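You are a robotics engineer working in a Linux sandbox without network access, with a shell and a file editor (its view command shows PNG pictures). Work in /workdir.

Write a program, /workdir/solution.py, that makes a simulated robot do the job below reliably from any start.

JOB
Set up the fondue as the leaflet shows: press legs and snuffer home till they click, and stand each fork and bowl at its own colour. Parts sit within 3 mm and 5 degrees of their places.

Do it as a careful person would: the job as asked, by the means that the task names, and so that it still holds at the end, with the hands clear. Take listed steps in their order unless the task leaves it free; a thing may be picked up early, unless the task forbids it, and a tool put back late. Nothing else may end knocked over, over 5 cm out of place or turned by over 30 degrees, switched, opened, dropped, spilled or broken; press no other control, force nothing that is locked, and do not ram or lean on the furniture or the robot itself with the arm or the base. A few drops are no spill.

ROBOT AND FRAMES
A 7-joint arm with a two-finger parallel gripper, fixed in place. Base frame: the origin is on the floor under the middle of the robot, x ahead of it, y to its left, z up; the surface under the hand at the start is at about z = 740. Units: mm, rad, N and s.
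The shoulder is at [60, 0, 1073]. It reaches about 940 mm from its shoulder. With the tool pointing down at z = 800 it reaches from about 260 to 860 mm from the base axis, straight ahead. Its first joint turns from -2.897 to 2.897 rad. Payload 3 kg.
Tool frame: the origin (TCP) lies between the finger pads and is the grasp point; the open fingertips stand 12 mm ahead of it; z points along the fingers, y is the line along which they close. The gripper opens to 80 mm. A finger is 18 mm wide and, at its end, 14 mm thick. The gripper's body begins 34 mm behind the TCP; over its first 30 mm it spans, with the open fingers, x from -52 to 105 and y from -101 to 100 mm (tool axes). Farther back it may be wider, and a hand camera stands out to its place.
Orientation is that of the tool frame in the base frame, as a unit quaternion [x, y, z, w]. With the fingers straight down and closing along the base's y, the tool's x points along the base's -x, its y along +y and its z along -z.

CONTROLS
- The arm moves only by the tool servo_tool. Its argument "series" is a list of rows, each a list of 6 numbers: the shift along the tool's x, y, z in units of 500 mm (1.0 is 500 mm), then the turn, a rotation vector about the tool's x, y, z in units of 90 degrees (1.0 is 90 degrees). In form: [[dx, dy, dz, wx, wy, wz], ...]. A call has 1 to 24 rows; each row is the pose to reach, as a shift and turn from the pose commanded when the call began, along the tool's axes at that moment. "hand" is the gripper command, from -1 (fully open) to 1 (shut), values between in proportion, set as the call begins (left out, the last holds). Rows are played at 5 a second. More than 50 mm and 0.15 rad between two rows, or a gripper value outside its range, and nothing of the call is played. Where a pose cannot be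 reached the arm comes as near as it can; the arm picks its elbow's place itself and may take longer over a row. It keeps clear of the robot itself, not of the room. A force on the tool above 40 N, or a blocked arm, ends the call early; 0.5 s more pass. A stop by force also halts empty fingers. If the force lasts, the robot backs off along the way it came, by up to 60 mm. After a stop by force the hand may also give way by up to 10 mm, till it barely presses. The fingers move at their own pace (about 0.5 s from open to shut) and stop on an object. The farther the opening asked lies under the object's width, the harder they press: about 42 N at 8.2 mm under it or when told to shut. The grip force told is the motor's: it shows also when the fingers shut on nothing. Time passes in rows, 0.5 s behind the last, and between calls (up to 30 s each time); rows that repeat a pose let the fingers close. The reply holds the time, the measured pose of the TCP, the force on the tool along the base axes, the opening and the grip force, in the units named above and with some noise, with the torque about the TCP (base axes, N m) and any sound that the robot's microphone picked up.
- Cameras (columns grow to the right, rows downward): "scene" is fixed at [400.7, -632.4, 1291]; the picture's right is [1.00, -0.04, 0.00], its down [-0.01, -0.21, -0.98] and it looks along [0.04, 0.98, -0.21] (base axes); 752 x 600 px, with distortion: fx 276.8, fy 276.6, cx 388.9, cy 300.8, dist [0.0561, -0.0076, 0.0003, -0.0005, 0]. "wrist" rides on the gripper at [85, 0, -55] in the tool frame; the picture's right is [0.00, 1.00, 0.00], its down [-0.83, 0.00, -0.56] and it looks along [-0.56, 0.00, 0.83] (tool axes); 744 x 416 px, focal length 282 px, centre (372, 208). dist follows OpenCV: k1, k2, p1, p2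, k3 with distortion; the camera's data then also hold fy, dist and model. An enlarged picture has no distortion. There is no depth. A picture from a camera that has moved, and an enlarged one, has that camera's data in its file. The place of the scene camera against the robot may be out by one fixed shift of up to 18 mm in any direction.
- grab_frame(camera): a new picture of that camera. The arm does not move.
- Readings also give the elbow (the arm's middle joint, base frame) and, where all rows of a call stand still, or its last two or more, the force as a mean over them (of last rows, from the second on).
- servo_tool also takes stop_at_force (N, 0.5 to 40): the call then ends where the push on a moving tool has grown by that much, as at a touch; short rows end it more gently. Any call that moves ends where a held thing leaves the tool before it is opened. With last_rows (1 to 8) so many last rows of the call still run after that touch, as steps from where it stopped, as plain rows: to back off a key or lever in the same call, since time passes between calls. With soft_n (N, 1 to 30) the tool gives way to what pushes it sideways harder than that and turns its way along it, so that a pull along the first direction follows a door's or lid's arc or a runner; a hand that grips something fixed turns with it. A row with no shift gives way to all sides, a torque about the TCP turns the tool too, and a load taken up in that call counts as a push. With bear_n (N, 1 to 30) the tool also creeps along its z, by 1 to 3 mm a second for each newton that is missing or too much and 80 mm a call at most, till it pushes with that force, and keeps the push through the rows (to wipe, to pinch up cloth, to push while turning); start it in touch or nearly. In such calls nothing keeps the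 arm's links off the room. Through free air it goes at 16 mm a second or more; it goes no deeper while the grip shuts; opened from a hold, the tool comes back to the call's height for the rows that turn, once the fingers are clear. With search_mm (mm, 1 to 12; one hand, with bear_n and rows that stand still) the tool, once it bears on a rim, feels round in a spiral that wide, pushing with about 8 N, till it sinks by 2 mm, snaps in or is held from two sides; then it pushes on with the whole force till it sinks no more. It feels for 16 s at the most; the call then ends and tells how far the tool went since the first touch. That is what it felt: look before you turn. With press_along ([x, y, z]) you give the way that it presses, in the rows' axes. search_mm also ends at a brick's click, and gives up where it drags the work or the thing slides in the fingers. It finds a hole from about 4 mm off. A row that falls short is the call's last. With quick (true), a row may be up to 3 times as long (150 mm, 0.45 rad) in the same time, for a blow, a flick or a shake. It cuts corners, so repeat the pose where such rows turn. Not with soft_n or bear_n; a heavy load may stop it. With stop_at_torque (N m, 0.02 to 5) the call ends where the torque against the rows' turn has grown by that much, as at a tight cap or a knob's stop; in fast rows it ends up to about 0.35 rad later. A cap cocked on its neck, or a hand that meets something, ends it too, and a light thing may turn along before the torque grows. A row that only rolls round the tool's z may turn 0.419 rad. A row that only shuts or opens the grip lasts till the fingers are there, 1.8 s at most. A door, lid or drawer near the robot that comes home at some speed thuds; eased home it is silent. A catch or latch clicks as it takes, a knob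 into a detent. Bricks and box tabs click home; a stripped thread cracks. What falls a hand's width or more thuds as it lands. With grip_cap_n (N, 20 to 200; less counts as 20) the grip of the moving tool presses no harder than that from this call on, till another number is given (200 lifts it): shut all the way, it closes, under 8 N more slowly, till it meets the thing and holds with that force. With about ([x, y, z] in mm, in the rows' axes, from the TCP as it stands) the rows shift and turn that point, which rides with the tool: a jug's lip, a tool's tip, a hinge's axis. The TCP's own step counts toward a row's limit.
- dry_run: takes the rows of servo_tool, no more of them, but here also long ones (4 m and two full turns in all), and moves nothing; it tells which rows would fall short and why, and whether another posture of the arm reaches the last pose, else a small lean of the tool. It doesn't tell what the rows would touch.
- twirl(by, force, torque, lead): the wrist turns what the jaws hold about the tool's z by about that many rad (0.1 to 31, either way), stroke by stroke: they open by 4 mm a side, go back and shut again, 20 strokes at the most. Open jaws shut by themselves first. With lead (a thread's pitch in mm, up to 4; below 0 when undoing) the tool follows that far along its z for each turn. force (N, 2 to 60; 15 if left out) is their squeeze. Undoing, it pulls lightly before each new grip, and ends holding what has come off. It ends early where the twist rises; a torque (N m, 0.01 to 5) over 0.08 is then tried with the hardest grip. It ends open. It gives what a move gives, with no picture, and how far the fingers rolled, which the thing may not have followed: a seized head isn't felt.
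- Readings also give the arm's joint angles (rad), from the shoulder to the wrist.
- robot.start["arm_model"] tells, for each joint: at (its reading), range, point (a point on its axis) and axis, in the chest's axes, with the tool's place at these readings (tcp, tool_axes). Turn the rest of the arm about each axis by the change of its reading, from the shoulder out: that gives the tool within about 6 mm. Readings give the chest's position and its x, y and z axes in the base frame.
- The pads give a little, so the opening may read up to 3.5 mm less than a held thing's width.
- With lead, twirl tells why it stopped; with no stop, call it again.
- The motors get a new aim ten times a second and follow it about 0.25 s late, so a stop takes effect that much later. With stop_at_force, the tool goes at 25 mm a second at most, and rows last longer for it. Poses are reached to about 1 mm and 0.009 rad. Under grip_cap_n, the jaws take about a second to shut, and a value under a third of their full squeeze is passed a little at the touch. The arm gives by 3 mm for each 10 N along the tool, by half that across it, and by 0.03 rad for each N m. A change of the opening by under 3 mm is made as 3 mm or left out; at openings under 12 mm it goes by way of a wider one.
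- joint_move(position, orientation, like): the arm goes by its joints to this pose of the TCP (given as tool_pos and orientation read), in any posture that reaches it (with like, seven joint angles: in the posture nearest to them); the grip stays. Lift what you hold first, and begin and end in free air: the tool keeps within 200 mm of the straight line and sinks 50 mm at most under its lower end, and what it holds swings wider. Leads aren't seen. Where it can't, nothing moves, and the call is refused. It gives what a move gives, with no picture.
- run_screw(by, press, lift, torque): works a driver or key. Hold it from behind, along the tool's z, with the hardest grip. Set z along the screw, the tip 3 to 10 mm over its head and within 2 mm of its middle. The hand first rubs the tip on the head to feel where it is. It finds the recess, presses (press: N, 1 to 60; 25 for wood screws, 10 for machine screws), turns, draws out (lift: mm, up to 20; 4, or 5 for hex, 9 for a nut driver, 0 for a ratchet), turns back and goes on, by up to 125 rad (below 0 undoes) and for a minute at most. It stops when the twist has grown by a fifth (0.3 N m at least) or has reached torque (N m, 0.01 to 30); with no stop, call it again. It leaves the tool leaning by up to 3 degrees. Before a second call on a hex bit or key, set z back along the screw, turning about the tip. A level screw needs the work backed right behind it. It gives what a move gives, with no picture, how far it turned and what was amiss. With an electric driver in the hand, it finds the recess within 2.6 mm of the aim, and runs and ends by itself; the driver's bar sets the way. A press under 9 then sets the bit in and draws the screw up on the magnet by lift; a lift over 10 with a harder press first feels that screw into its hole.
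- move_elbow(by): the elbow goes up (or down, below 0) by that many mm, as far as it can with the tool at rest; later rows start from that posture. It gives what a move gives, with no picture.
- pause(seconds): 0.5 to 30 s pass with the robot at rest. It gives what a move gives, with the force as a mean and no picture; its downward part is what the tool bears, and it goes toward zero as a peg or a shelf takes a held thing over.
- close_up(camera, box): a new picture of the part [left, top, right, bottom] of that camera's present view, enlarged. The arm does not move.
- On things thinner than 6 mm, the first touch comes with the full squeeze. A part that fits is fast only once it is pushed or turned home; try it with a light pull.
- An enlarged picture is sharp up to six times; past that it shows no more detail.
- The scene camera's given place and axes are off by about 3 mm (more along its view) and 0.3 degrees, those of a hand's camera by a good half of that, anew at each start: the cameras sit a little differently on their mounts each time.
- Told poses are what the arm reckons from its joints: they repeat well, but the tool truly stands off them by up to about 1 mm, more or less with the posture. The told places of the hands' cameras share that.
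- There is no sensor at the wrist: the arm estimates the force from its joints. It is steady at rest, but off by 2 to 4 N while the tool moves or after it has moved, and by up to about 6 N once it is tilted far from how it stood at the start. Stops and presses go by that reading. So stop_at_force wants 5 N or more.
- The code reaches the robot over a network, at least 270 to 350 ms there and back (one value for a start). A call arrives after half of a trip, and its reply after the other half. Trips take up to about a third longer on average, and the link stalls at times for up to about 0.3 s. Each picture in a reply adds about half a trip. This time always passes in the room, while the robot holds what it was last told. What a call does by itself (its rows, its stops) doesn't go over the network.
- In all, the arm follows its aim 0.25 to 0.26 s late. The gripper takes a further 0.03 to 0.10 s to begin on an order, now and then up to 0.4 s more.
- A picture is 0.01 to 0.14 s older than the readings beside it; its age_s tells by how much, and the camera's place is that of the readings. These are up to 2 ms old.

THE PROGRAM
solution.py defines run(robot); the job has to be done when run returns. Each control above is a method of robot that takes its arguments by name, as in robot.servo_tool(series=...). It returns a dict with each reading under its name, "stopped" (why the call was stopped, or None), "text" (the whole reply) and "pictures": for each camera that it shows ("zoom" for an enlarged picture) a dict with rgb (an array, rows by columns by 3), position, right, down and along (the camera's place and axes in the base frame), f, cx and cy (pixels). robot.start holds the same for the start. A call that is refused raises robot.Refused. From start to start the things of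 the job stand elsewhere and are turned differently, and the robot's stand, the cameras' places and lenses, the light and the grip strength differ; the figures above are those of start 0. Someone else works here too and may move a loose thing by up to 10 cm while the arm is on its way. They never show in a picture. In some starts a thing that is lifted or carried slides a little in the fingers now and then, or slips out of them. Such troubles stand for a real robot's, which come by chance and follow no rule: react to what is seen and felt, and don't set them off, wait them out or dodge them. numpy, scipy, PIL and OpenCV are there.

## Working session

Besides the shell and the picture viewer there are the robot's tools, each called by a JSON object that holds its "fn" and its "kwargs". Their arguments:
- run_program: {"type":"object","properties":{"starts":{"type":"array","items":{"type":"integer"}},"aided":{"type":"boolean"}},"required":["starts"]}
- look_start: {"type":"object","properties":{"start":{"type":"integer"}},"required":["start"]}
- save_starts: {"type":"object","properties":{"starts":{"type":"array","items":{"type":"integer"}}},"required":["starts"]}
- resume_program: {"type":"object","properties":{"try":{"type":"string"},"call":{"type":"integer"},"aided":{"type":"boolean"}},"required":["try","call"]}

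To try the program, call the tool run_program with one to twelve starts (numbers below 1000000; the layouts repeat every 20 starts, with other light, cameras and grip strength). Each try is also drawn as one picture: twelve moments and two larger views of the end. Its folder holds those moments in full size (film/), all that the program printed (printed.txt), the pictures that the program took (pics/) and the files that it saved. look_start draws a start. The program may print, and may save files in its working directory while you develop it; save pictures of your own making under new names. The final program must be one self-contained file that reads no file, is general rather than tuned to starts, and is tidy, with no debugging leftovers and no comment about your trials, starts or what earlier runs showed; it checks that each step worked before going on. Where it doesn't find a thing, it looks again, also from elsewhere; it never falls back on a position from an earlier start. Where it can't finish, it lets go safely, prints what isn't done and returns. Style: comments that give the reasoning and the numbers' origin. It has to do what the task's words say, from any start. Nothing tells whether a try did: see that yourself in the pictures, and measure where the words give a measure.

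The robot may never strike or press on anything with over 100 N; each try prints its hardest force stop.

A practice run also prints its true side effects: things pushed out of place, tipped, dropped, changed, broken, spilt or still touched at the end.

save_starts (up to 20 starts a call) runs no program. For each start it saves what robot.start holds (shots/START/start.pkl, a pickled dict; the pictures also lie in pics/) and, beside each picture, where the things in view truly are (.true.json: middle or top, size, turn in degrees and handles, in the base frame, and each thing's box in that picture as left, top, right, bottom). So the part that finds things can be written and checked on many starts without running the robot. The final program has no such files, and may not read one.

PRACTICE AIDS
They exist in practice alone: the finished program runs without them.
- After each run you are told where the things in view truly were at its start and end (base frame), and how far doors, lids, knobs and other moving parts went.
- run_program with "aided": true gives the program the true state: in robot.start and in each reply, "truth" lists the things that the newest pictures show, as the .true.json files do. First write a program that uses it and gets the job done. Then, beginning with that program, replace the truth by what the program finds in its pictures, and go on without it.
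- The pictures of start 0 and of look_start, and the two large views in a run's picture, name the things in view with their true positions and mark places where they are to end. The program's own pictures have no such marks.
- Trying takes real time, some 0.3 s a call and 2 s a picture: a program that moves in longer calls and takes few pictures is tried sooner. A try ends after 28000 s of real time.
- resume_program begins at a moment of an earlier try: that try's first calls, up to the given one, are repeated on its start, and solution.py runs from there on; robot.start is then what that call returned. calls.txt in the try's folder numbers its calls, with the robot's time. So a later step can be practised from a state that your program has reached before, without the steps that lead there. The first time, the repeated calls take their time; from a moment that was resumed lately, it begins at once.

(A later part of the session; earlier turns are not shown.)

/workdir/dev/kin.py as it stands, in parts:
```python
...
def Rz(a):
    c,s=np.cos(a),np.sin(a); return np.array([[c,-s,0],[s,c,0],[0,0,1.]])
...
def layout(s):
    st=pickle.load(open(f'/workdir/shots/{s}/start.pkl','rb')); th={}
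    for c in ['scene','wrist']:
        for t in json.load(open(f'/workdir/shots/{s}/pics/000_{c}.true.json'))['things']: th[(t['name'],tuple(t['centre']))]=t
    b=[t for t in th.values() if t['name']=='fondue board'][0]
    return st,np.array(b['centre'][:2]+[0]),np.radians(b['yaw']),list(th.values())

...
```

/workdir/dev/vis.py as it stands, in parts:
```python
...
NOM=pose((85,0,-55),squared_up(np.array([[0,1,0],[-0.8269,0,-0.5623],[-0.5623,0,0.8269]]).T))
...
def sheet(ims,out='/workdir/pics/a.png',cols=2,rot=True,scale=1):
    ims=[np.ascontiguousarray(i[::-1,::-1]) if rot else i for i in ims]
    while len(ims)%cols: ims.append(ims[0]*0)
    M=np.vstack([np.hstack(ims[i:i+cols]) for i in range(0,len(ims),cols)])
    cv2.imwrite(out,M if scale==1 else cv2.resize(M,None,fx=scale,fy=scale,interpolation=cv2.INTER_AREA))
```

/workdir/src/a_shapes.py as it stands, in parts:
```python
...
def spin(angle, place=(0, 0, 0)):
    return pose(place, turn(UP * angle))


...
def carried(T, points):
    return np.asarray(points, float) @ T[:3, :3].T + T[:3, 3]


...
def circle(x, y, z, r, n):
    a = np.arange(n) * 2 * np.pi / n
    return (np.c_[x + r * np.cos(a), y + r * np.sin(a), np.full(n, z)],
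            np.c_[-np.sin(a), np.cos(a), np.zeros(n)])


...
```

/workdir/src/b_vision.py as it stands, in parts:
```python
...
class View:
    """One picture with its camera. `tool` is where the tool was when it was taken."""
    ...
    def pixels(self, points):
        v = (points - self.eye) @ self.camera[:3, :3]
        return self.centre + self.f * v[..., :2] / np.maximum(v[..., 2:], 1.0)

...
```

```bash
cd /workdir && cat dev/kin.py && cat dev/base.py && cat dev/vis.py && cat dev/m4.py && ls runs/005_start9/pics runs/008_start9/pics && cat shots/0/pics/*wrist*.true.json | head -c 5000
```

```text
import numpy as np,pickle,json
from scipy.spatial.transform import Rotation as Rot
def Rz(a):
    c,s=np.cos(a),np.sin(a); return np.array([[c,-s,0],[s,c,0],[0,0,1.]])
def rot(v):
    import cv2
    return cv2.Rodrigues(np.asarray(v,float))[0]
def rotvec(R):
    import cv2
    return cv2.Rodrigues(R)[0].ravel()
class Kin:
    def __init__(s,st):
        m=st['arm_model']; A=np.array(st['chest axes']).T; o=np.array(st['chest position'])
        s.at=np.array(m['at']); s.lo,s.hi=np.array(m['range']).T
        s.pt=np.array(m['point'])@A.T+o; s.ax=np.array(m['axis'])@A.T; s.ax/=np.linalg.norm(s.ax,axis=1)[:,None]
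        s.tcp=A@m['tcp']+o; U,_,V=np.linalg.svd(A@np.array(m['tool_axes']).T); s.R0=U@V
    def fk(s,q):
        R=np.eye(3);t=np.zeros(3);P=[];X=[]
        for i in range(7):
            P.append(R@s.pt[i]+t);X.append(R@s.ax[i]); Q=rot(s.ax[i]*(q[i]-s.at[i]))
            t=t+R@(s.pt[i]-Q@s.pt[i]);R=R@Q
        p=R@s.tcp+t;P=np.array(P);X=np.array(X)
        return p,R@s.R0,np.vstack([np.cross(X,p-P).T/300,X.T]),P
    def ik(s,p,R,q,it=120,pull=1.0):
        q=np.array(q,float)
        for k in range(it):
            a,A,J,P=s.fk(q); e=np.r_[(p-a)/300,rotvec(R@A.T)]
            g=0.01/(q-s.lo+.1)**2-0.01/(s.hi-q+.1)**2; g[2]-=0.05*q[2]; g[4]-=0.02*q[4]
            Ji=J.T@np.linalg.inv(J@J.T+1e-4*np.eye(6))
            n=(np.eye(7)-Ji@J)@g*pull*(k<it-10); n*=min(1,0.08/(np.abs(n).max()+1e-9))
            d=Ji@e; d*=min(1,0.3/(np.abs(d).max()+1e-9))
            q=np.clip(q+d+n,s.lo,s.hi)
        a,A,J,P=s.fk(q)
        return q,np.linalg.norm(np.r_[(p-a),300*rotvec(R@A.T)]),P
    def margin(s,q): return np.minimum(q-s.lo,s.hi-q).min()
def tool(az,tilt,cam_top=False):
    """fingers lean from straight down by tilt towards azimuth az; camera on the lower/near side unless cam_top"""
    h=np.array([np.cos(az),np.sin(az),0]); z=h*np.sin(tilt)-np.array([0,0,np.cos(tilt)])
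    x=-(h*np.cos(tilt)+np.array([0,0,np.sin(tilt)]))
    if cam_top: x=-x
    return np.c_[x,np.cross(z,x),z]
def layout(s):
    st=pickle.load(open(f'/workdir/shots/{s}/start.pkl','rb')); th={}
    for c in ['scene','wrist']:
        for t in json.load(open(f'/workdir/shots/{s}/pics/000_{c}.true.json'))['things']: th[(t['name'],tuple(t['centre']))]=t
    b=[t for t in th.values() if t['name']=='fondue board'][0]
    return st,np.array(b['centre'][:2]+[0]),np.radians(b['yaw']),list(th.values())

def skew(a): return np.array([[0,-a[2],a[1]],[a[2],0,-a[0]],[-a[1],a[0],0]])
class BKin(Kin):
    def bfk(s,q):
        n=len(q);R=np.tile(np.eye(3),(n,1,1));t=np.zeros((n,3));P=np.empty((n,7,3));X=np.empty((n,7,3))
        for i in range(7):
            P[:,i]=R@s.pt[i]+t;X[:,i]=R@s.ax[i];K=skew(s.ax[i]);a=(q[:,i]-s.at[i])[:,None,None]
            R=R@(np.eye(3)+np.sin(a)*K+(1-np.cos(a))*(K@K)); t=P[:,i]-R@s.pt[i]
        return R@s.tcp+t,R@s.R0,P,X
    def bik(s,p,R,q,it=60):
        q=q.copy()
        for k in range(it):
            a,A,P,X=s.bfk(q); e=np.c_[(p-a)/300,Rot.from_matrix(R@A.transpose(0,2,1)).as_rotvec()]
            J=np.concatenate([np.cross(X,a[:,None]-P)/300,X],2).transpose(0,2,1)
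            g=0.01/(q-s.lo+.1)**2-0.01/(s.hi-q+.1)**2; g[:,1]-=0.02*q[:,1];g[:,2]-=0.02*q[:,2]
            Ji=J.transpose(0,2,1)@np.linalg.inv(J@J.transpose(0,2,1)+1e-4*np.eye(6))
            n=g-(Ji@(J@g[...,None]))[...,0]; n*=np.minimum(1,0.08/(np.abs(n).max(1)+1e-9))[:,None]*(k<it-4)
            d=(Ji@e[...,None])[...,0]; d*=np.minimum(1,0.4/(np.abs(d).max(1)+1e-9))[:,None]
            q=np.clip(q+d+n,s.lo,s.hi)
        a,A,P,X=s.bfk(q)
        return q,np.linalg.norm(np.c_[p-a,300*Rot.from_matrix(R@A.transpose(0,2,1)).as_rotvec()],axis=1),P
    def seeds(s,p,n=60):
        r=np.random.default_rng(0); q=np.c_[np.arctan2(p[1],p[0]-60)+r.uniform(-1.2,1.2,n),r.uniform(-.3,1,n),r.uniform(-1,1,n),r.uniform(1.5,2.8,n),r.uniform(-2.5,2.5,n),r.uniform(0,1.6,n),r.uniform(-3.3,1.8,n)]
        return np.clip(q,s.lo,s.hi)
    def sols(s,p,R):
        q,e,P=s.bik(p,R,s.seeds(p),90); ok=e<0.5; q,P=q[ok],P[ok]; m=np.minimum(q-s.lo,s.hi-q).min(1); out=[]
        for i in np.argsort(-m):
            if all(np.abs(q[i]-o[1]).max()>0.8 for o in out): out.append((m[i],q[i],P[i]))
        return out
import numpy as np, cv2, json, pickle
from scipy.spatial.transform import Rotation as Rot

def Rz(a):
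    c,s=np.cos(a),np.sin(a); return np.array([[c,-s,0],[s,c,0],[0,0,1.]])
DOWN=np.array([[-1.,0,0],[0,1,0],[0,0,-1]])
CAM_P=np.array([85.,0,-55])
CAM_R=np.array([[0,1,0],[-0.8268,0,-0.5625],[-0.5625,0,0.8268]]).T  # columns right, down, along in tool axes

class Arm:
    def __init__(s,robot):
        s.r=robot; s.take(robot.start); s.p,s.R=s.mp.copy(),s.mR.copy()
    def take(s,d):
        s.last=d; s.mp=np.array(d['tool_pos'],float); s.mR=Rot.from_quat(d['orientation']).as_matrix(); return d
    def sync(s): s.p,s.R=s.mp.copy(),s.mR.copy()
    def rows(s,way,step=45,turn=0.14):
        out=[];p,R=s.p,s.R
        for q,Q in way:
            q=np.array(q,float)
            rv=Rot.from_matrix(R.T@Q).as_rotvec()
            n=int(max(1,np.ceil(np.linalg.norm(q-p)/step),np.ceil(np.linalg.norm(rv)/turn)))
            for i in range(1,n+1):
                out.append((p+(q-p)*i/n,R@Rot.from_rotvec(rv*i/n).as_matrix()))
            p,R=q,Q
        return out
    def rel(s,poses):
        return [list(map(float,np.r_[s.R.T@(q-s.p)/500,Rot.from_matrix(s.R.T@Q).as_rotvec()/(np.pi/2)])) for q,Q in poses]
    def go(s,p,R=None,step=45,turn=0.14,hold=0,**kw):
        R=s.R if R is None else R
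        poses=s.rows([(p,R)],step,turn); poses+= [poses[-1]]*hold
        while poses:
            ch,poses=poses[:24],poses[24:]
            d=s.take(s.r.servo_tool(series=s.rel(ch),**kw))
            s.p,s.R=ch[-1][0].copy(),ch[-1][1].copy()
            if d['stopped']:
                print('stopped',d['stopped']); s.sync(); break
        return d
    def look(s,eye,at,up_hint):
        # tool pose that puts the wrist camera at eye looking at 'at', picture's down along up_hint
        al=np.array(at,float)-eye; al/=np.linalg.norm(al)
        dn=np.array(up_hint,float); dn-=al*(dn@al); dn/=np.linalg.norm(dn)
        rt=np.cross(dn,al)
        R=np.c_[rt,dn,al]@CAM_R.T
        U,_,V=np.linalg.svd(R);R=U@V
        return np.array(eye,float)-R@CAM_P,R
import sys,json,glob; sys.path.insert(0,'/workdir/dev')
from sol import *
NOM=pose((85,0,-55),squared_up(np.array([[0,1,0],[-0.8269,0,-0.5623],[-0.5623,0,0.8269]]).T))
def loadpic(f):
    c=json.load(open(f[:-4]+'.json')); c['rgb']=cv2.imread(f)[:,:,::-1].copy(); return c
def overlay(view,items,others=()):
    im=np.clip(view.image[:,:,::-1],0,255).astype(np.uint8).copy()
    for shape,T in items:
        P,_=shape.outline(T,view.eye,others); P=carried(T,P); ok=view.shows(P)
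        for u in view.pixels(P)[ok]: cv2.circle(im,(int(u[0]*16),int(u[1]*16)),11,(255,0,255),-1,cv2.LINE_AA,4)
    return im
def sheet(ims,out='/workdir/pics/a.png',cols=2,rot=True,scale=1):
    ims=[np.ascontiguousarray(i[::-1,::-1]) if rot else i for i in ims]
    while len(ims)%cols: ims.append(ims[0]*0)
    M=np.vstack([np.hstack(ims[i:i+cols]) for i in range(0,len(ims),cols)])
    cv2.imwrite(out,M if scale==1 else cv2.resize(M,None,fx=scale,fy=scale,interpolation=cv2.INTER_AREA))
from vis import *
import time
D='/workdir/runs/005_start9/pics/'
X=pose((0,-0.61,-0.77),turn([0.0005,0.0011,0.0002]))
V={int(f.split('/')[-1][:3]):View(loadpic(f),NOM,NOM@X,80) for f in glob.glob(D+'*.png') if 'scene' not in f}
B=spin(-90*DEG,(510.3,49.7,740)); iB=inv(B)
def show(n,T,v,sh,o=()): print(n,carried(iB,T[:3,3]).round(1),'yaw %.1f lean %.1f'%(bearing(T[:3,0])/DEG,lean(T)/DEG),[round(float(score(x,sh,T,o)),2) for x in v])
FL=[3,3,.01,1e-4,1e-4,.05]
for name,sh,z,vs in (('burner',BURNER,744,(13,20,26)),('snuffer',SNUFFER,744,(13,20,26)),('ring',RING,752,(13,26)),('pot',POT,744,(13,20,26)),('cup',CUP,744,(13,20)),('leg',LEG,744,(13,20)),('red',bowl_shape('red'),744,(33,38)),('yellow',bowl_shape('yellow'),744,(33,38)),('green',bowl_shape('green'),744,(33,38))):
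    for k in vs:
        t=time.time(); c=sweep(V[k],sh,[spin(-90*DEG,(0,0,z))],V[k].eye,450,2.5,5 if name in('leg','cup') else 3); t=time.time()-t
        out=[]
        for T in c:
            T=fit([V[k]],sh,T,FL,reaches=(2.5,1.5,.8)); out.append('%s %.2f'%(carried(iB,T[:3,3])[:2].round(1),score(V[k],sh,T)))
        print(name,k,'%.1fs'%t,' | '.join(out))
def lying(a,z): return pose((0,0,z),np.c_[heading(a+np.pi/2),UP,heading(a)])
for col in TUBES:
    sh=fork_shape(col)
    for k in (33,38):
        t=time.time(); ps=[shifted(lying(a,764),-170*heading(a)) for a in np.arange(0,360,5)*DEG]
        c=sweep(V[k],sh,ps,V[k].eye,450,2.5,3); t=time.time()-t; out=[]
        for T in c:
            T=fit([V[k]],sh,T,FL,frame=pose(carried(T,(0,0,170))),reaches=(3,2,1.2,.8)); out.append('%s %.1f %.2f'%(carried(iB@T,(0,0,210))[:2].round(1),bearing(T[:3,2])/DEG,score(V[k],sh,T)))
        print(col,k,'%.1fs'%t,' | '.join(out))
        if k==33 and c: F=globals().setdefault('F',[]); F.append((sh,fit([V[34],V[35],V[40],V[41]],sh,fit([V[k]],sh,c[0],FL,frame=pose(carried(c[0],(0,0,170))),reaches=(3,2,1.2,.8)),FL)))
L=[(sh,B@pose((x,y,4))) for x in (373,417) for y in (40,84) for sh in (LEG,CUP)]
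sheet([overlay(V[24],L+[(POT,B@pose((260,68,4)))]),overlay(V[17],L+[(POT,B@pose((260,68,4)))]),overlay(V[40],F),overlay(V[41],F)])
runs/005_start9/pics:
000_scene.json
000_scene.png
000_wrist.json
000_wrist.png
002_wrist.json
002_wrist.png
003_zoom.json
003_zoom.png
004_zoom.json
004_zoom.png
005_zoom.json
005_zoom.png
008_wrist.json
008_wrist.png
009_zoom.json
009_zoom.png
010_zoom.json
010_zoom.png
011_zoom.json
011_zoom.png
013_wrist.json
013_wrist.png
015_zoom.json
015_zoom.png
016_zoom.json
016_zoom.png
017_zoom.json
017_zoom.png
018_zoom.json
018_zoom.png
020_wrist.json
020_wrist.png
022_zoom.json
022_zoom.png
023_zoom.json
023_zoom.png
024_zoom.json
024_zoom.png
026_wrist.json
026_wrist.png
027_zoom.json
027_zoom.png
028_zoom.json
028_zoom.png
033_wrist.json
033_wrist.png
034_zoom.json
034_zoom.png
035_zoom.json
035_zoom.png
036_zoom.json
036_zoom.png
038_wrist.json
038_wrist.png
040_zoom.json
040_zoom.png
041_zoom.json
041_zoom.png
042_zoom.json
042_zoom.png
045_wrist.json
045_wrist.png
046_zoom.json
046_zoom.png
047_zoom.json
047_zoom.png

runs/008_start9/pics:
000_scene.json
000_scene.png
000_wrist.json
000_wrist.png
009_wrist.json
009_wrist.png
014_wrist.json
014_wrist.png
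027_wrist.json
027_wrist.png
033_wrist.json
033_wrist.png
037_wrist.json
037_wrist.png
045_wrist.json
045_wrist.png
046_zoom.json
046_zoom.png
052_wrist.json
052_wrist.png
{"time_s": 0.0, "things": [{"name": "fondue board", "centre": [382.0, 315.0, 777.0], "size": [280.0, 280.0, 75.0], "yaw": -46.0, "tilt": 0, "foot_top_z": [740.0, 815.0], "box": [418, 0, 715, 213]}, {"name": "fondue burner", "centre": [580.0, -49.0, 761.0], "size": [56.0, 56.0, 35.0], "yaw": -45.0, "tilt": 0, "foot_top_z": [744.0, 779.0], "box": [241, 211, 283, 250]}, {"name": "pot ring", "centre": [504.0, 76.0, 756.0], "size": [146.0, 146.0, 9.0], "yaw": -45.0, "tilt": 0, "foot_top_z": [752.0, 761.0], "box": [287, 135, 393, 230]}, {"name": "fondue pot", "centre": [628.0, 190.0, 781.0], "size": [176.0, 130.0, 75.0], "yaw": -45.0, "tilt": 0, "foot_top_z": [744.0, 819.0], "box": [369, 221, 476, 310]}, {"name": "fondue fork", "centre": [73.0, 602.0, 764.0], "size": [12.0, 12.0, 210.0], "yaw": -45.0, "tilt": 90, "foot_top_z": [758.0, 770.0]}, {"name": "fondue fork", "centre": [95.0, 580.0, 764.0], "size": [12.0, 12.0, 210.0], "yaw": -45.0, "tilt": 90, "foot_top_z": [758.0, 770.0]}, {"name": "fondue fork", "centre": [117.0, 558.0, 764.0], "size": [12.0, 12.0, 210.0], "yaw": -45.0, "tilt": 90, "foot_top_z": [758.0, 770.0]}, {"name": "fondue fork", "centre": [139.0, 536.0, 764.0], "size": [12.0, 12.0, 210.0], "yaw": -45.0, "tilt": 90, "foot_top_z": [758.0, 770.0]}, {"name": "fondue fork", "centre": [161.0, 514.0, 764.0], "size": [12.0, 12.0, 210.0], "yaw": -45.0, "tilt": 90, "foot_top_z": [758.0, 770.0]}, {"name": "fondue fork", "centre": [183.0, 492.0, 764.0], "size": [12.0, 12.0, 210.0], "yaw": -45.0, "tilt": 90, "foot_top_z": [758.0, 770.0]}, {"name": "sauce bowl", "centre": [155.0, 379.0, 762.0], "size": [56.0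, 56.0, 36.0], "yaw": -45.0, "tilt": 0, "foot_top_z": [744.0, 780.0]}, {"name": "sauce bowl", "centre": [226.0, 449.0, 762.0], "size": [56.0, 56.0, 36.0], "yaw": -45.0, "tilt": 0, "foot_top_z": [744.0, 780.0]}, {"name": "sauce bowl", "centre": [297.0, 520.0, 762.0], "size": [56.0, 56.0, 36.0], "yaw": -45.0, "tilt": 0, "foot_top_z": [744.0, 780.0], "box": [737, 2, 744, 34]}, {"name": "burner snuffer", "centre": [643.0, 14.0, 757.0], "size": [56.0, 56.0, 27.0], "yaw": -45.0, "tilt": 0, "foot_top_z": [744.0, 771.0], "box": [292, 242, 327, 271]}, {"name": "stove leg", "centre": [688.0, 90.0, 786.0], "size": [13.0, 13.0, 84.0], "yaw": -45.0, "tilt": 0, "foot_top_z": [744.0, 828.0], "box": [349, 280, 359, 314]}, {"name": "stove leg", "centre": [719.0, 59.0, 786.0], "size": [13.0, 13.0, 84.0], "yaw": -45.0, "tilt": 0, "foot_top_z": [744.0, 828.0], "box": [331, 292, 342, 326]}]}
```

View /workdir/start0/pics/000_scene.png

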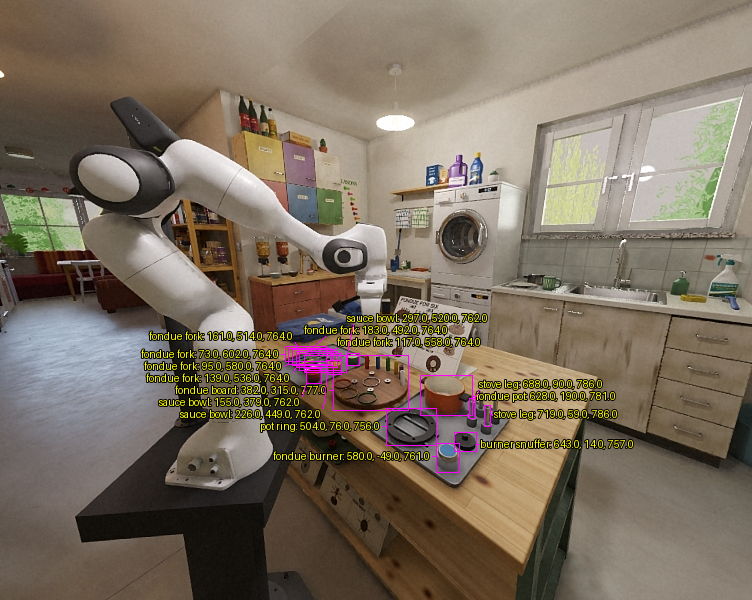

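View /workdir/start0/pics/000_wrist.png

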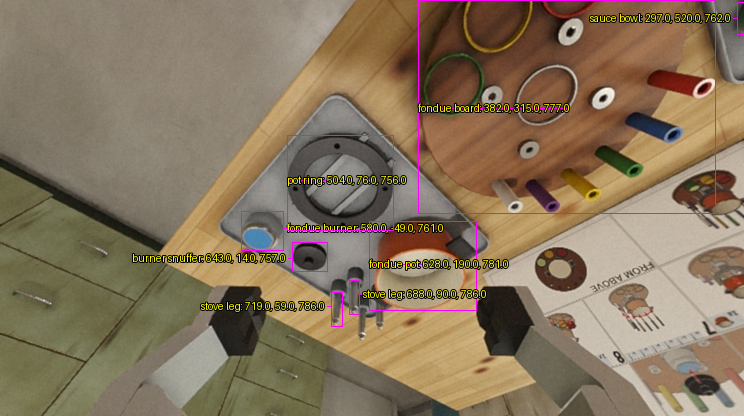

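```bash
cd /workdir && cat dev/mont.py && python3 dev/mont.py pics/a.png 2 1 1 runs/005_start9/pics/{002,008,013,020,033,038}_wrist.png; cat runs/008_start9/calls.txt | cut -c1-220 | head -70
```

```text
import sys,glob
from PIL import Image, ImageDraw
def mont(fs,out,cols=2,rot=0,scale=1.0):
    ims=[Image.open(f).convert('RGB').rotate(rot) for f in fs]
    w=int(max(i.size[0] for i in ims)*scale);h=int(max(i.size[1] for i in ims)*scale)
    M=Image.new('RGB',(w*cols,h*((len(fs)+cols-1)//cols)))
    for i,(f,im) in enumerate(zip(fs,ims)):
        if scale!=1: im=im.resize((int(im.size[0]*scale),int(im.size[1]*scale)),Image.LANCZOS)
        ImageDraw.Draw(im).text((3,3),f.split('/')[-1],fill=(255,0,255))
        M.paste(im,((i%cols)*w,(i//cols)*h))
    M.save(out)
if __name__=='__main__':
    out=sys.argv[1];cols=int(sys.argv[2]);rot=int(sys.argv[3]);scale=float(sys.argv[4])
    mont(sys.argv[5:],out,cols,rot,scale)
1 3.4 s joint_move
2 5.1 s joint_move
3 6.7 s joint_move
4 8.2 s servo_tool
5 10.0 s servo_tool
6 11.5 s servo_tool
7 11.8 s grab_frame
8 14.7 s joint_move
9 16.2 s servo_tool
10 17.4 s servo_tool
11 17.8 s grab_frame
12 19.2 s servo_tool
13 21.1 s servo_tool
14 22.4 s servo_tool
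15 25.2 s servo_tool
16 26.6 s servo_tool
17 28.5 s servo_tool
18 29.9 s servo_tool
19 32.6 s servo_tool
20 33.8 s servo_tool
21 34.9 s servo_tool
22 35.2 s grab_frame
23 37.0 s servo_tool
24 38.9 s servo_tool
25 41.0 s servo_tool
26 42.2 s servo_tool
27 42.6 s grab_frame
28 46.0 s servo_tool
29 47.7 s servo_tool
30 48.0 s grab_frame
31 50.0 s servo_tool
32 51.6 s servo_tool
33 54.9 s servo_tool
34 56.1 s servo_tool
35 57.2 s servo_tool
36 57.5 s grab_frame
37 58.1 s close_up
38 60.0 s servo_tool
39 61.4 s servo_tool
40 64.3 s servo_tool
41 65.8 s servo_tool
42 66.1 s grab_frame
```

View /workdir/pics/a.png

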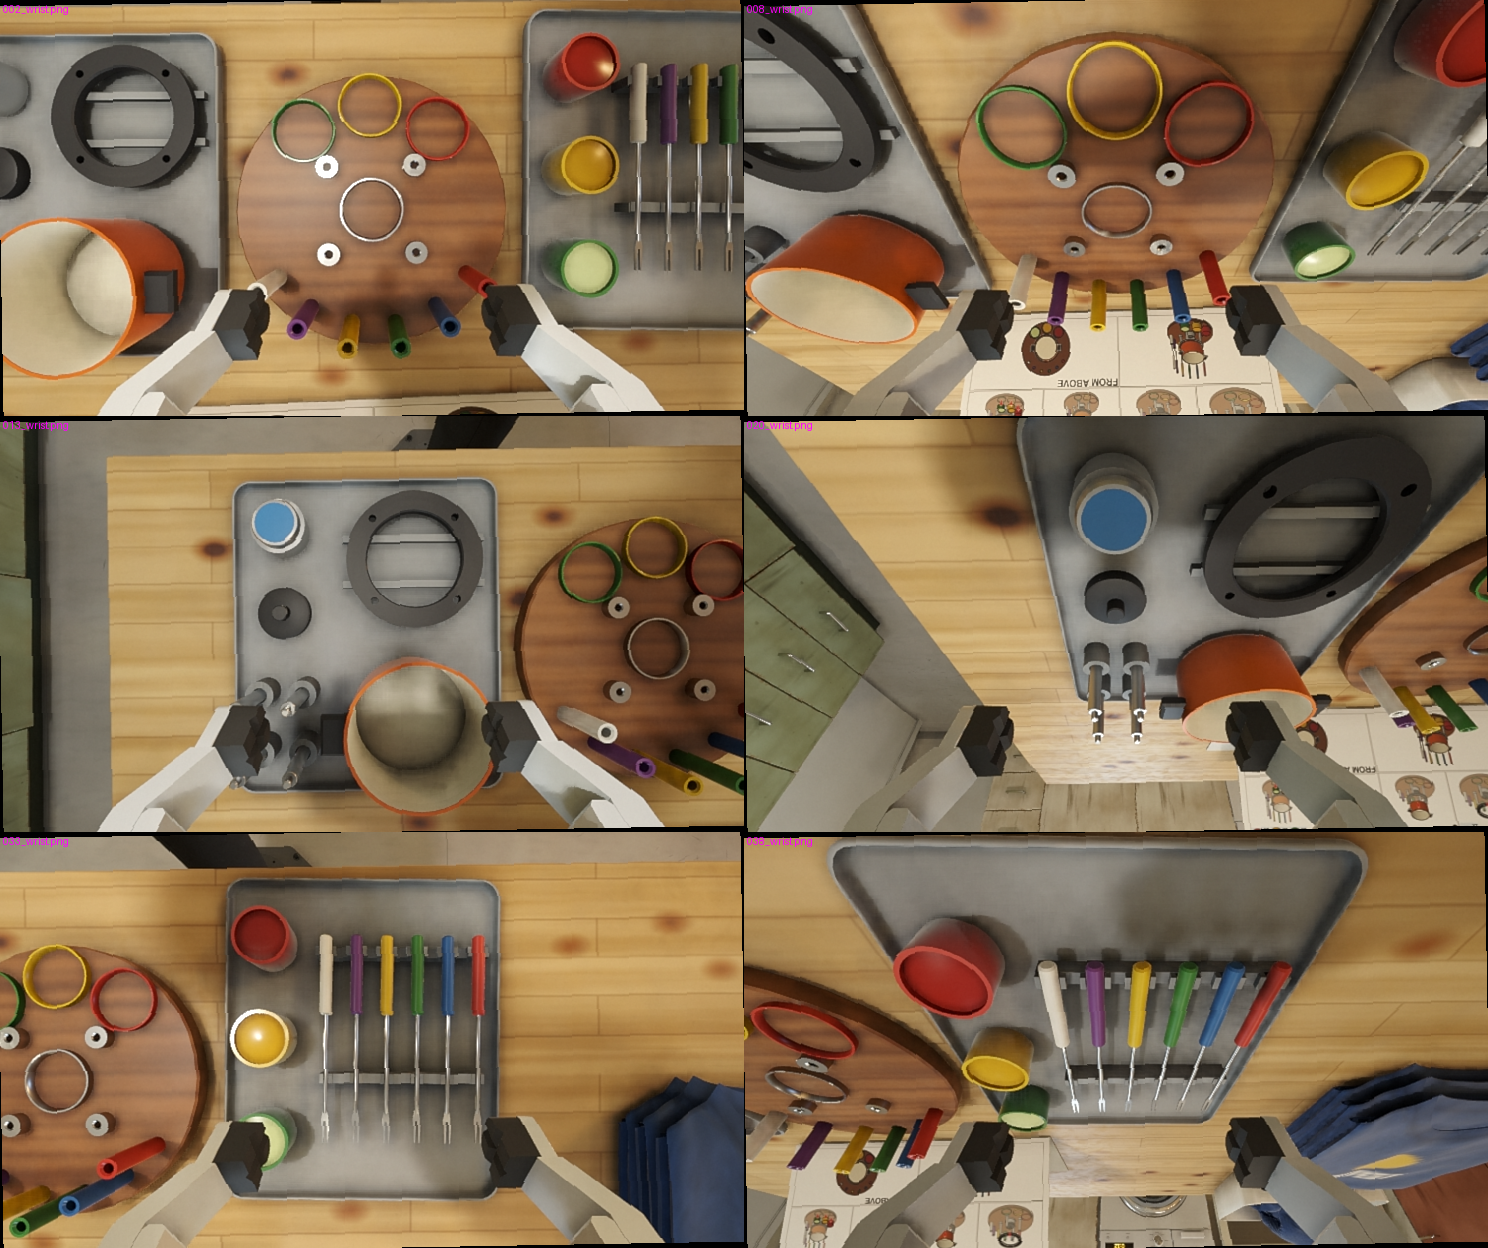

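```bash
cd /workdir/dev && cat > t3.py <<'E'
from kin import *
for s in range(20):
    st,b,yaw,th=layout(s)
    R=Rz(-yaw)
    out={}
    for t in th:
        p=R@(np.array(t['centre'])-b); out.setdefault(t['name'].split()[-1],[]).append(tuple(int(round(x)) for x in p[:2]))
    print(s,b[:2],round(np.degrees(yaw)),' '.join(f"{k}:{sorted(set(v))}" for k,v in sorted(out.items()) if k not in('board',)).replace(', ',','))
print(st.keys()); print(st['arm_model']); print(st['text'])
E
python3 t3.py
```

```text
0 [382. 315.] -46 bowl:[(-207,81),(-205,-19),(-204,-119)] burner:[(399,-110)] fork:[(-421,-23),(-390,-22),(-359,-22),(-328,-21),(-297,-21),(-266,-20)] leg:[(374,64),(418,65)] pot:[(261,90)] ring:[(257,-78)] snuffer:[(398,-21)]
1 [361. 431.] -45 bowl:[(-218,-135),(-216,-35),(-214,65)] burner:[(395,-136)] fork:[(-431,-30),(-401,-30),(-369,-31),(-339,-32),(-308,-33),(-276,-33)] leg:[(373,40),(416,40)] pot:[(260,68)] ring:[(252,-100)] snuffer:[(395,-45)]
2 [426. 429.] -45 bowl:[(-217,88),(-216,-112),(-216,-12)] burner:[(394,-138)] fork:[(-433,-13),(-402,-13),(-371,-13),(-339,-12),(-308,-12),(-276,-12)] leg:[(374,37),(418,37)] pot:[(261,66)] ring:[(253,-102)] snuffer:[(395,-47)]
3 [467. 325.] -45 bowl:[(-214,76),(-211,-23),(-209,-124)] burner:[(395,-134)] fork:[(-427,-30),(-397,-29),(-365,-28),(-334,-28),(-303,-26),(-272,-26)] leg:[(373,40),(416,40)] pot:[(260,69)] ring:[(252,-100)] snuffer:[(395,-45)]
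4 [431. 502.] -45 bowl:[(-218,68),(-216,-32),(-214,-132)] burner:[(395,-135)] fork:[(-431,-35),(-401,-35),(-370,-35),(-339,-33),(-308,-33),(-276,-33)] leg:[(373,40),(418,40)] pot:[(260,68)] ring:[(254,-100)] snuffer:[(395,-45)]
5 [361. 502.] -45 bowl:[(-226,86),(-222,-14),(-218,-114)] burner:[(395,-136)] fork:[(-438,-22),(-407,-21),(-376,-20),(-345,-18),(-315,-18),(-284,-16)] leg:[(373,40),(417,40)] pot:[(260,68)] ring:[(253,-100)] snuffer:[(395,-45)]
6 [467. 467.] -45 bowl:[(-220,-23),(-219,-123),(-219,76)] burner:[(395,-135)] fork:[(-436,-24),(-404,-24),(-373,-24),(-342,-24),(-311,-24),(-281,-23)] leg:[(373,40),(417,40)] pot:[(260,68)] ring:[(253,-100)] snuffer:[(395,-45)]
7 [361. 502.] -45 bowl:[(-223,73),(-219,-27),(-216,-127)] burner:[(395,-135)] fork:[(-435,-35),(-404,-34),(-373,-33),(-342,-31),(-312,-30),(-281,-29)] leg:[(373,40),(417,40)] pot:[(260,68)] ring:[(253,-100)] snuffer:[(395,-45)]
8 [502. 361.] -45 bowl:[(-211,85),(-209,-15),(-207,-115)] burner:[(395,-135)] fork:[(-425,-19),(-393,-18),(-363,-18),(-332,-18),(-301,-16),(-269,-16)] leg:[(373,40),(417,40)] pot:[(260,68)] ring:[(253,-100)] snuffer:[(396,-45)]
9 [510.  50.] -90 bowl:[(-214,-140),(-212,-40),(-210,60)] burner:[(395,-135)] fork:[(-428,-35),(-397,-35),(-366,-36),(-335,-37),(-304,-37),(-273,-38)] leg:[(373,40),(417,40)] pot:[(260,68)] ring:[(253,-100)] snuffer:[(395,-45)]
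10 [387. 532.] -45 bowl:[(-215,78),(-211,-22),(-208,-122)] burner:[(397,-124)] fork:[(-427,-30),(-397,-29),(-366,-28),(-334,-26),(-304,-25),(-273,-24)] leg:[(375,50),(419,50)] pot:[(262,78)] ring:[(255,-90)] snuffer:[(398,-35)]
11 [502. 361.] -45 bowl:[(-207,-135),(-206,-35),(-206,64)] burner:[(395,-135)] fork:[(-422,-33),(-392,-34),(-361,-34),(-330,-34),(-298,-34),(-268,-35)] leg:[(373,40),(417,40)] pot:[(260,68)] ring:[(253,-100)] snuffer:[(396,-45)]
12 [431. 431.] -45 bowl:[(-211,82),(-210,-18),(-209,-117)] burner:[(395,-135)] fork:[(-426,-18),(-395,-18),(-363,-18),(-332,-18),(-301,-18),(-271,-18)] leg:[(373,40),(417,41)] pot:[(260,68)] ring:[(253,-99)] snuffer:[(395,-45)]
13 [453.  50.] -91 bowl:[(-214,67),(-211,-33),(-209,-133)] burner:[(397,-121)] fork:[(-427,-39),(-396,-38),(-365,-37),(-334,-36),(-303,-35),(-272,-35)] leg:[(372,54),(416,54)] pot:[(259,80)] ring:[(255,-89)] snuffer:[(396,-31)]
14 [501.  50.] -89 bowl:[(-223,89),(-222,-11),(-221,-111)] burner:[(393,-133)] fork:[(-438,-14),(-407,-14),(-376,-13),(-345,-13),(-314,-13),(-283,-12)] leg:[(374,42),(418,42)] pot:[(261,72)] ring:[(251,-95)] snuffer:[(394,-43)]
15 [425. 355.] -44 bowl:[(-228,90),(-221,-9),(-214,-109)] burner:[(393,-133)] fork:[(-436,-24),(-406,-22),(-374,-20),(-343,-17),(-313,-16),(-282,-13)] leg:[(374,42),(419,41)] pot:[(262,72)] ring:[(252,-96)] snuffer:[(395,-44)]
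16 [431. 502.] -45 bowl:[(-224,81),(-221,-19),(-218,-119)] burner:[(395,-135)] fork:[(-436,-26),(-406,-25),(-375,-24),(-344,-23),(-313,-22),(-281,-21)] leg:[(373,40),(418,40)] pot:[(260,68)] ring:[(254,-100)] snuffer:[(395,-45)]
17 [434. 359.] -45 bowl:[(-210,-121),(-210,-21),(-210,80)] burner:[(392,-136)] fork:[(-426,-21),(-395,-21),(-364,-21),(-333,-21),(-302,-21),(-271,-21)] leg:[(370,39),(414,39)] pot:[(257,67)] ring:[(250,-100)] snuffer:[(392,-46)]
18 [396. 396.] -45 bowl:[(-217,-114),(-216,-14),(-215,86)] burner:[(395,-135)] fork:[(-432,-12),(-402,-13),(-371,-13),(-339,-13),(-308,-13),(-276,-13)] leg:[(373,40),(417,40)] pot:[(260,68)] ring:[(253,-100)] snuffer:[(395,-45)]
19 [566.  99.] -89 bowl:[(-210,-122),(-208,-22),(-207,78)] burner:[(391,-148)] fork:[(-424,-19),(-393,-19),(-362,-20),(-331,-20),(-300,-21),(-269,-21)] leg:[(373,28),(417,27)] pot:[(260,57)] ring:[(250,-110)] snuffer:[(393,-58)]
dict_keys(['stopped', 'text', 't', 'tool_pos', 'orientation', 'wrist_force', 'moment', 'finger_gap', 'grasp_force', 'joint angles', 'elbow', 'chest position', 'chest axes', 'pictures', 'arm_model'])
{'at': [-0.02426, -0.34627, -0.34156, 2.49163, -0.13683, 0.98192, -0.26896], 'range': [[-2.86234, 2.86234], [-1.72788, 1.72788], [-2.86234, 2.86234], [0.10472, 3.03687], [-2.86234, 2.86234], [-0.57596, 3.12414], [-3.64774, 2.07694]], 'point': [[60.0, 0.0, 0.0], [60.0, 0.0, 0.0], [-47.2, 2.6, 297.2], [25.2, -26.8, 323.6], [373.7, -135.1, 178.3], [373.7, -135.1, 178.3], [458.5, -158.6, 71.3]], 'axis': [[0.0, 0.0, 1.0], [0.0242, 0.9997, 0.0], [-0.3393, 0.0082, 0.9407], [0.3378, 0.9343, 0.1137], [0.8014, -0.2222, -0.5554], [0.2673, 0.9636, 0.0003], [0.0001, 0.0002, -1.0]], 'slides': [False, False, False, False, False, False, False], 'tcp': [458.5, -158.6, -28.7], 'tool_axes': [[-1.0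, 0.0017, -0.0001], [0.0017, 1.0, 0.0002], [0.0001, 0.0002, -1.0]]}
t: 0.0
tool_pos: [458.5, -158.6, 1044.5]
orientation: [0.001, 1.0, 0.0, 0.0]
wrist_force: [0.0, 0.0, 0.0]
moment: [0.0, 0.0, 0.0]
finger_gap: 80.0
grasp_force: 0.2
joint angles: [-0.024, -0.346, -0.342, 2.492, -0.136, 0.983, -0.269]
elbow: [25.0, -27.1, 1397.0]
chest position: [0.1, 0.1, 1073.0]
chest axes: [[1.0, 0.0, 0.0], [0.0, 1.0, 0.0], [0.0, 0.0, 1.0]]
```

```bash
cd /workdir && python3 dev/mont.py pics/a.png 4 180 0.6 $(for s in $(seq 0 19); do echo shots/$s/pics/000_wrist.png; done); cat dev/ex5.py | head -80
```

```text
def run(robot):
    A=Arm(robot)
    bx=np.array([510.3,49.7,0.]); B=Rz(np.radians(-90))
    W=lambda x,y,z: bx+B@np.array([x,y,z],float)
    def show(n,d):
        print(n,d['t'],d['tool_pos'],d['orientation'],'F',d['wrist_force'],'gap',d['finger_gap'],d['grasp_force'],d['stopped'],[l for l in d['text'].split('\n') if not any(l.startswith(k) for k in ('t:','tool_pos','orient','wrist_f','moment','finger','grasp_','joint','elbow','chest'))])
    def go(n,p,R=None,**kw):
        A.sync(); show(n,A.go(p,R,**kw))
    def jm(p,R,like=None):
        kw={} if like is None else dict(like=like)
        d=A.take(robot.joint_move(position=list(map(float,p)),orientation=list(Rot.from_matrix(R).as_quat()),**kw)); show('jm',d); print('   ',like,d['joint angles'])
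    jm(W(395,-135,880),DOWN,[-.8,0.2,0,2.4,0,0.6,-.8])
    jm(W(395,-135,880),DOWN,[-.3,0.2,-.5,2.4,0,0.6,-.8])
    jm(W(395,-135,860),DOWN,[-.8,0.2,0,2.4,0,0.6,-.8])
    go('down',W(395,-135,766),DOWN); go('grip',W(395,-135,766),hand=1,hold=3)
    go('lift',W(395,-135,880)); robot.grab_frame(camera='wrist')
    jm(W(0,0,880),DOWN,[.1,0,0,2.3,0,0.8,.1])
    go('hover',W(0,0,800),DOWN); go('hover',W(0,0,795),DOWN); robot.grab_frame(camera='wrist')
    go('set',W(0,0,778),stop_at_force=6); go('open',A.mp,hand=-0.8,hold=2); go('up',W(0,0,880))
    go('over',W(395,-45,880),DOWN,hand=0); go('down',W(395,-45,769.5),DOWN); go('grip',A.mp,hand=1,hold=3)
    go('lift',W(395,-45,880)); go('over',W(0,0,880)); go('hover',W(0,0,830),DOWN);go('hover',W(0,0,826),DOWN); robot.grab_frame(camera='wrist')
    go('touch',W(0,0,806),stop_at_force=6)
    go('press',W(0,0,798),stop_at_force=32)
    go('open',A.mp,hand=0,hold=2); go('up',W(0,0,900)); robot.grab_frame(camera='wrist')
    R=Rz(np.pi/2)@DOWN
    go('over',W(373,40,900),R,hand=0.3); go('down',W(373,40,806),R); robot.grab_frame(camera='wrist'); go('grip',A.mp,hand=1,hold=3)
    go('lift',W(373,40,920)); go('over',W(43.84,43.84,920),DOWN); go('hover',W(43.84,43.84,845),DOWN); go('hover',W(43.84,43.84,836),DOWN);robot.grab_frame(camera='wrist'); robot.close_up(camera='wrist',box=[300,160,444,240])
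    go('touch',W(43.84,43.84,818),stop_at_force=6)
    go('press',W(43.84,43.84,810),stop_at_force=32)
    go('open',A.mp,hand=0.3,hold=2); go('up',W(43.84,43.84,920)); robot.grab_frame(camera='wrist')
```

View /workdir/pics/a.png

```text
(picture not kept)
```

```bash
cd /workdir
cd dev && cat > t4.py <<'E'
from vis import *
from kin import layout
# draw a board-frame grid of the table behind the board and a trial leaflet plane
ims=[]
for s in (13,19,14,2,0,15):
    st,b,yaw,th=layout(s); B=spin(yaw,b+[0,0,740])
    v=View(st['pictures']['wrist'],NOM,NOM,80); im=np.ascontiguousarray(st['pictures']['wrist']['rgb'][:,:,::-1]).copy()
    for y in (150,200,250,300):
        P=v.pixels(carried(B,[(x,y,0) for x in range(-400,401,100)]))
        for u in P: cv2.circle(im,tuple(int(x) for x in u),2,(255,0,255) if y%100==0 else (255,128,0),-1)
    ims.append(im)
sheet(ims)
E
python3 t4.py; ls ../runs/00[67]*/pics ../runs/002*/pics
```

```text
../runs/002_start1/pics:
000_scene.json
000_scene.png
000_wrist.json
000_wrist.png

../runs/006_start10/pics:
000_scene.json
000_scene.png
000_wrist.json
000_wrist.png
002_zoom.json
002_zoom.png
005_zoom.json
005_zoom.png
007_zoom.json
007_zoom.png
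008_zoom.json
008_zoom.png
011_zoom.json
011_zoom.png

../runs/007_start0/pics:
000_scene.json
000_scene.png
000_wrist.json
000_wrist.png
002_zoom.json
002_zoom.png
005_zoom.json
005_zoom.png
```

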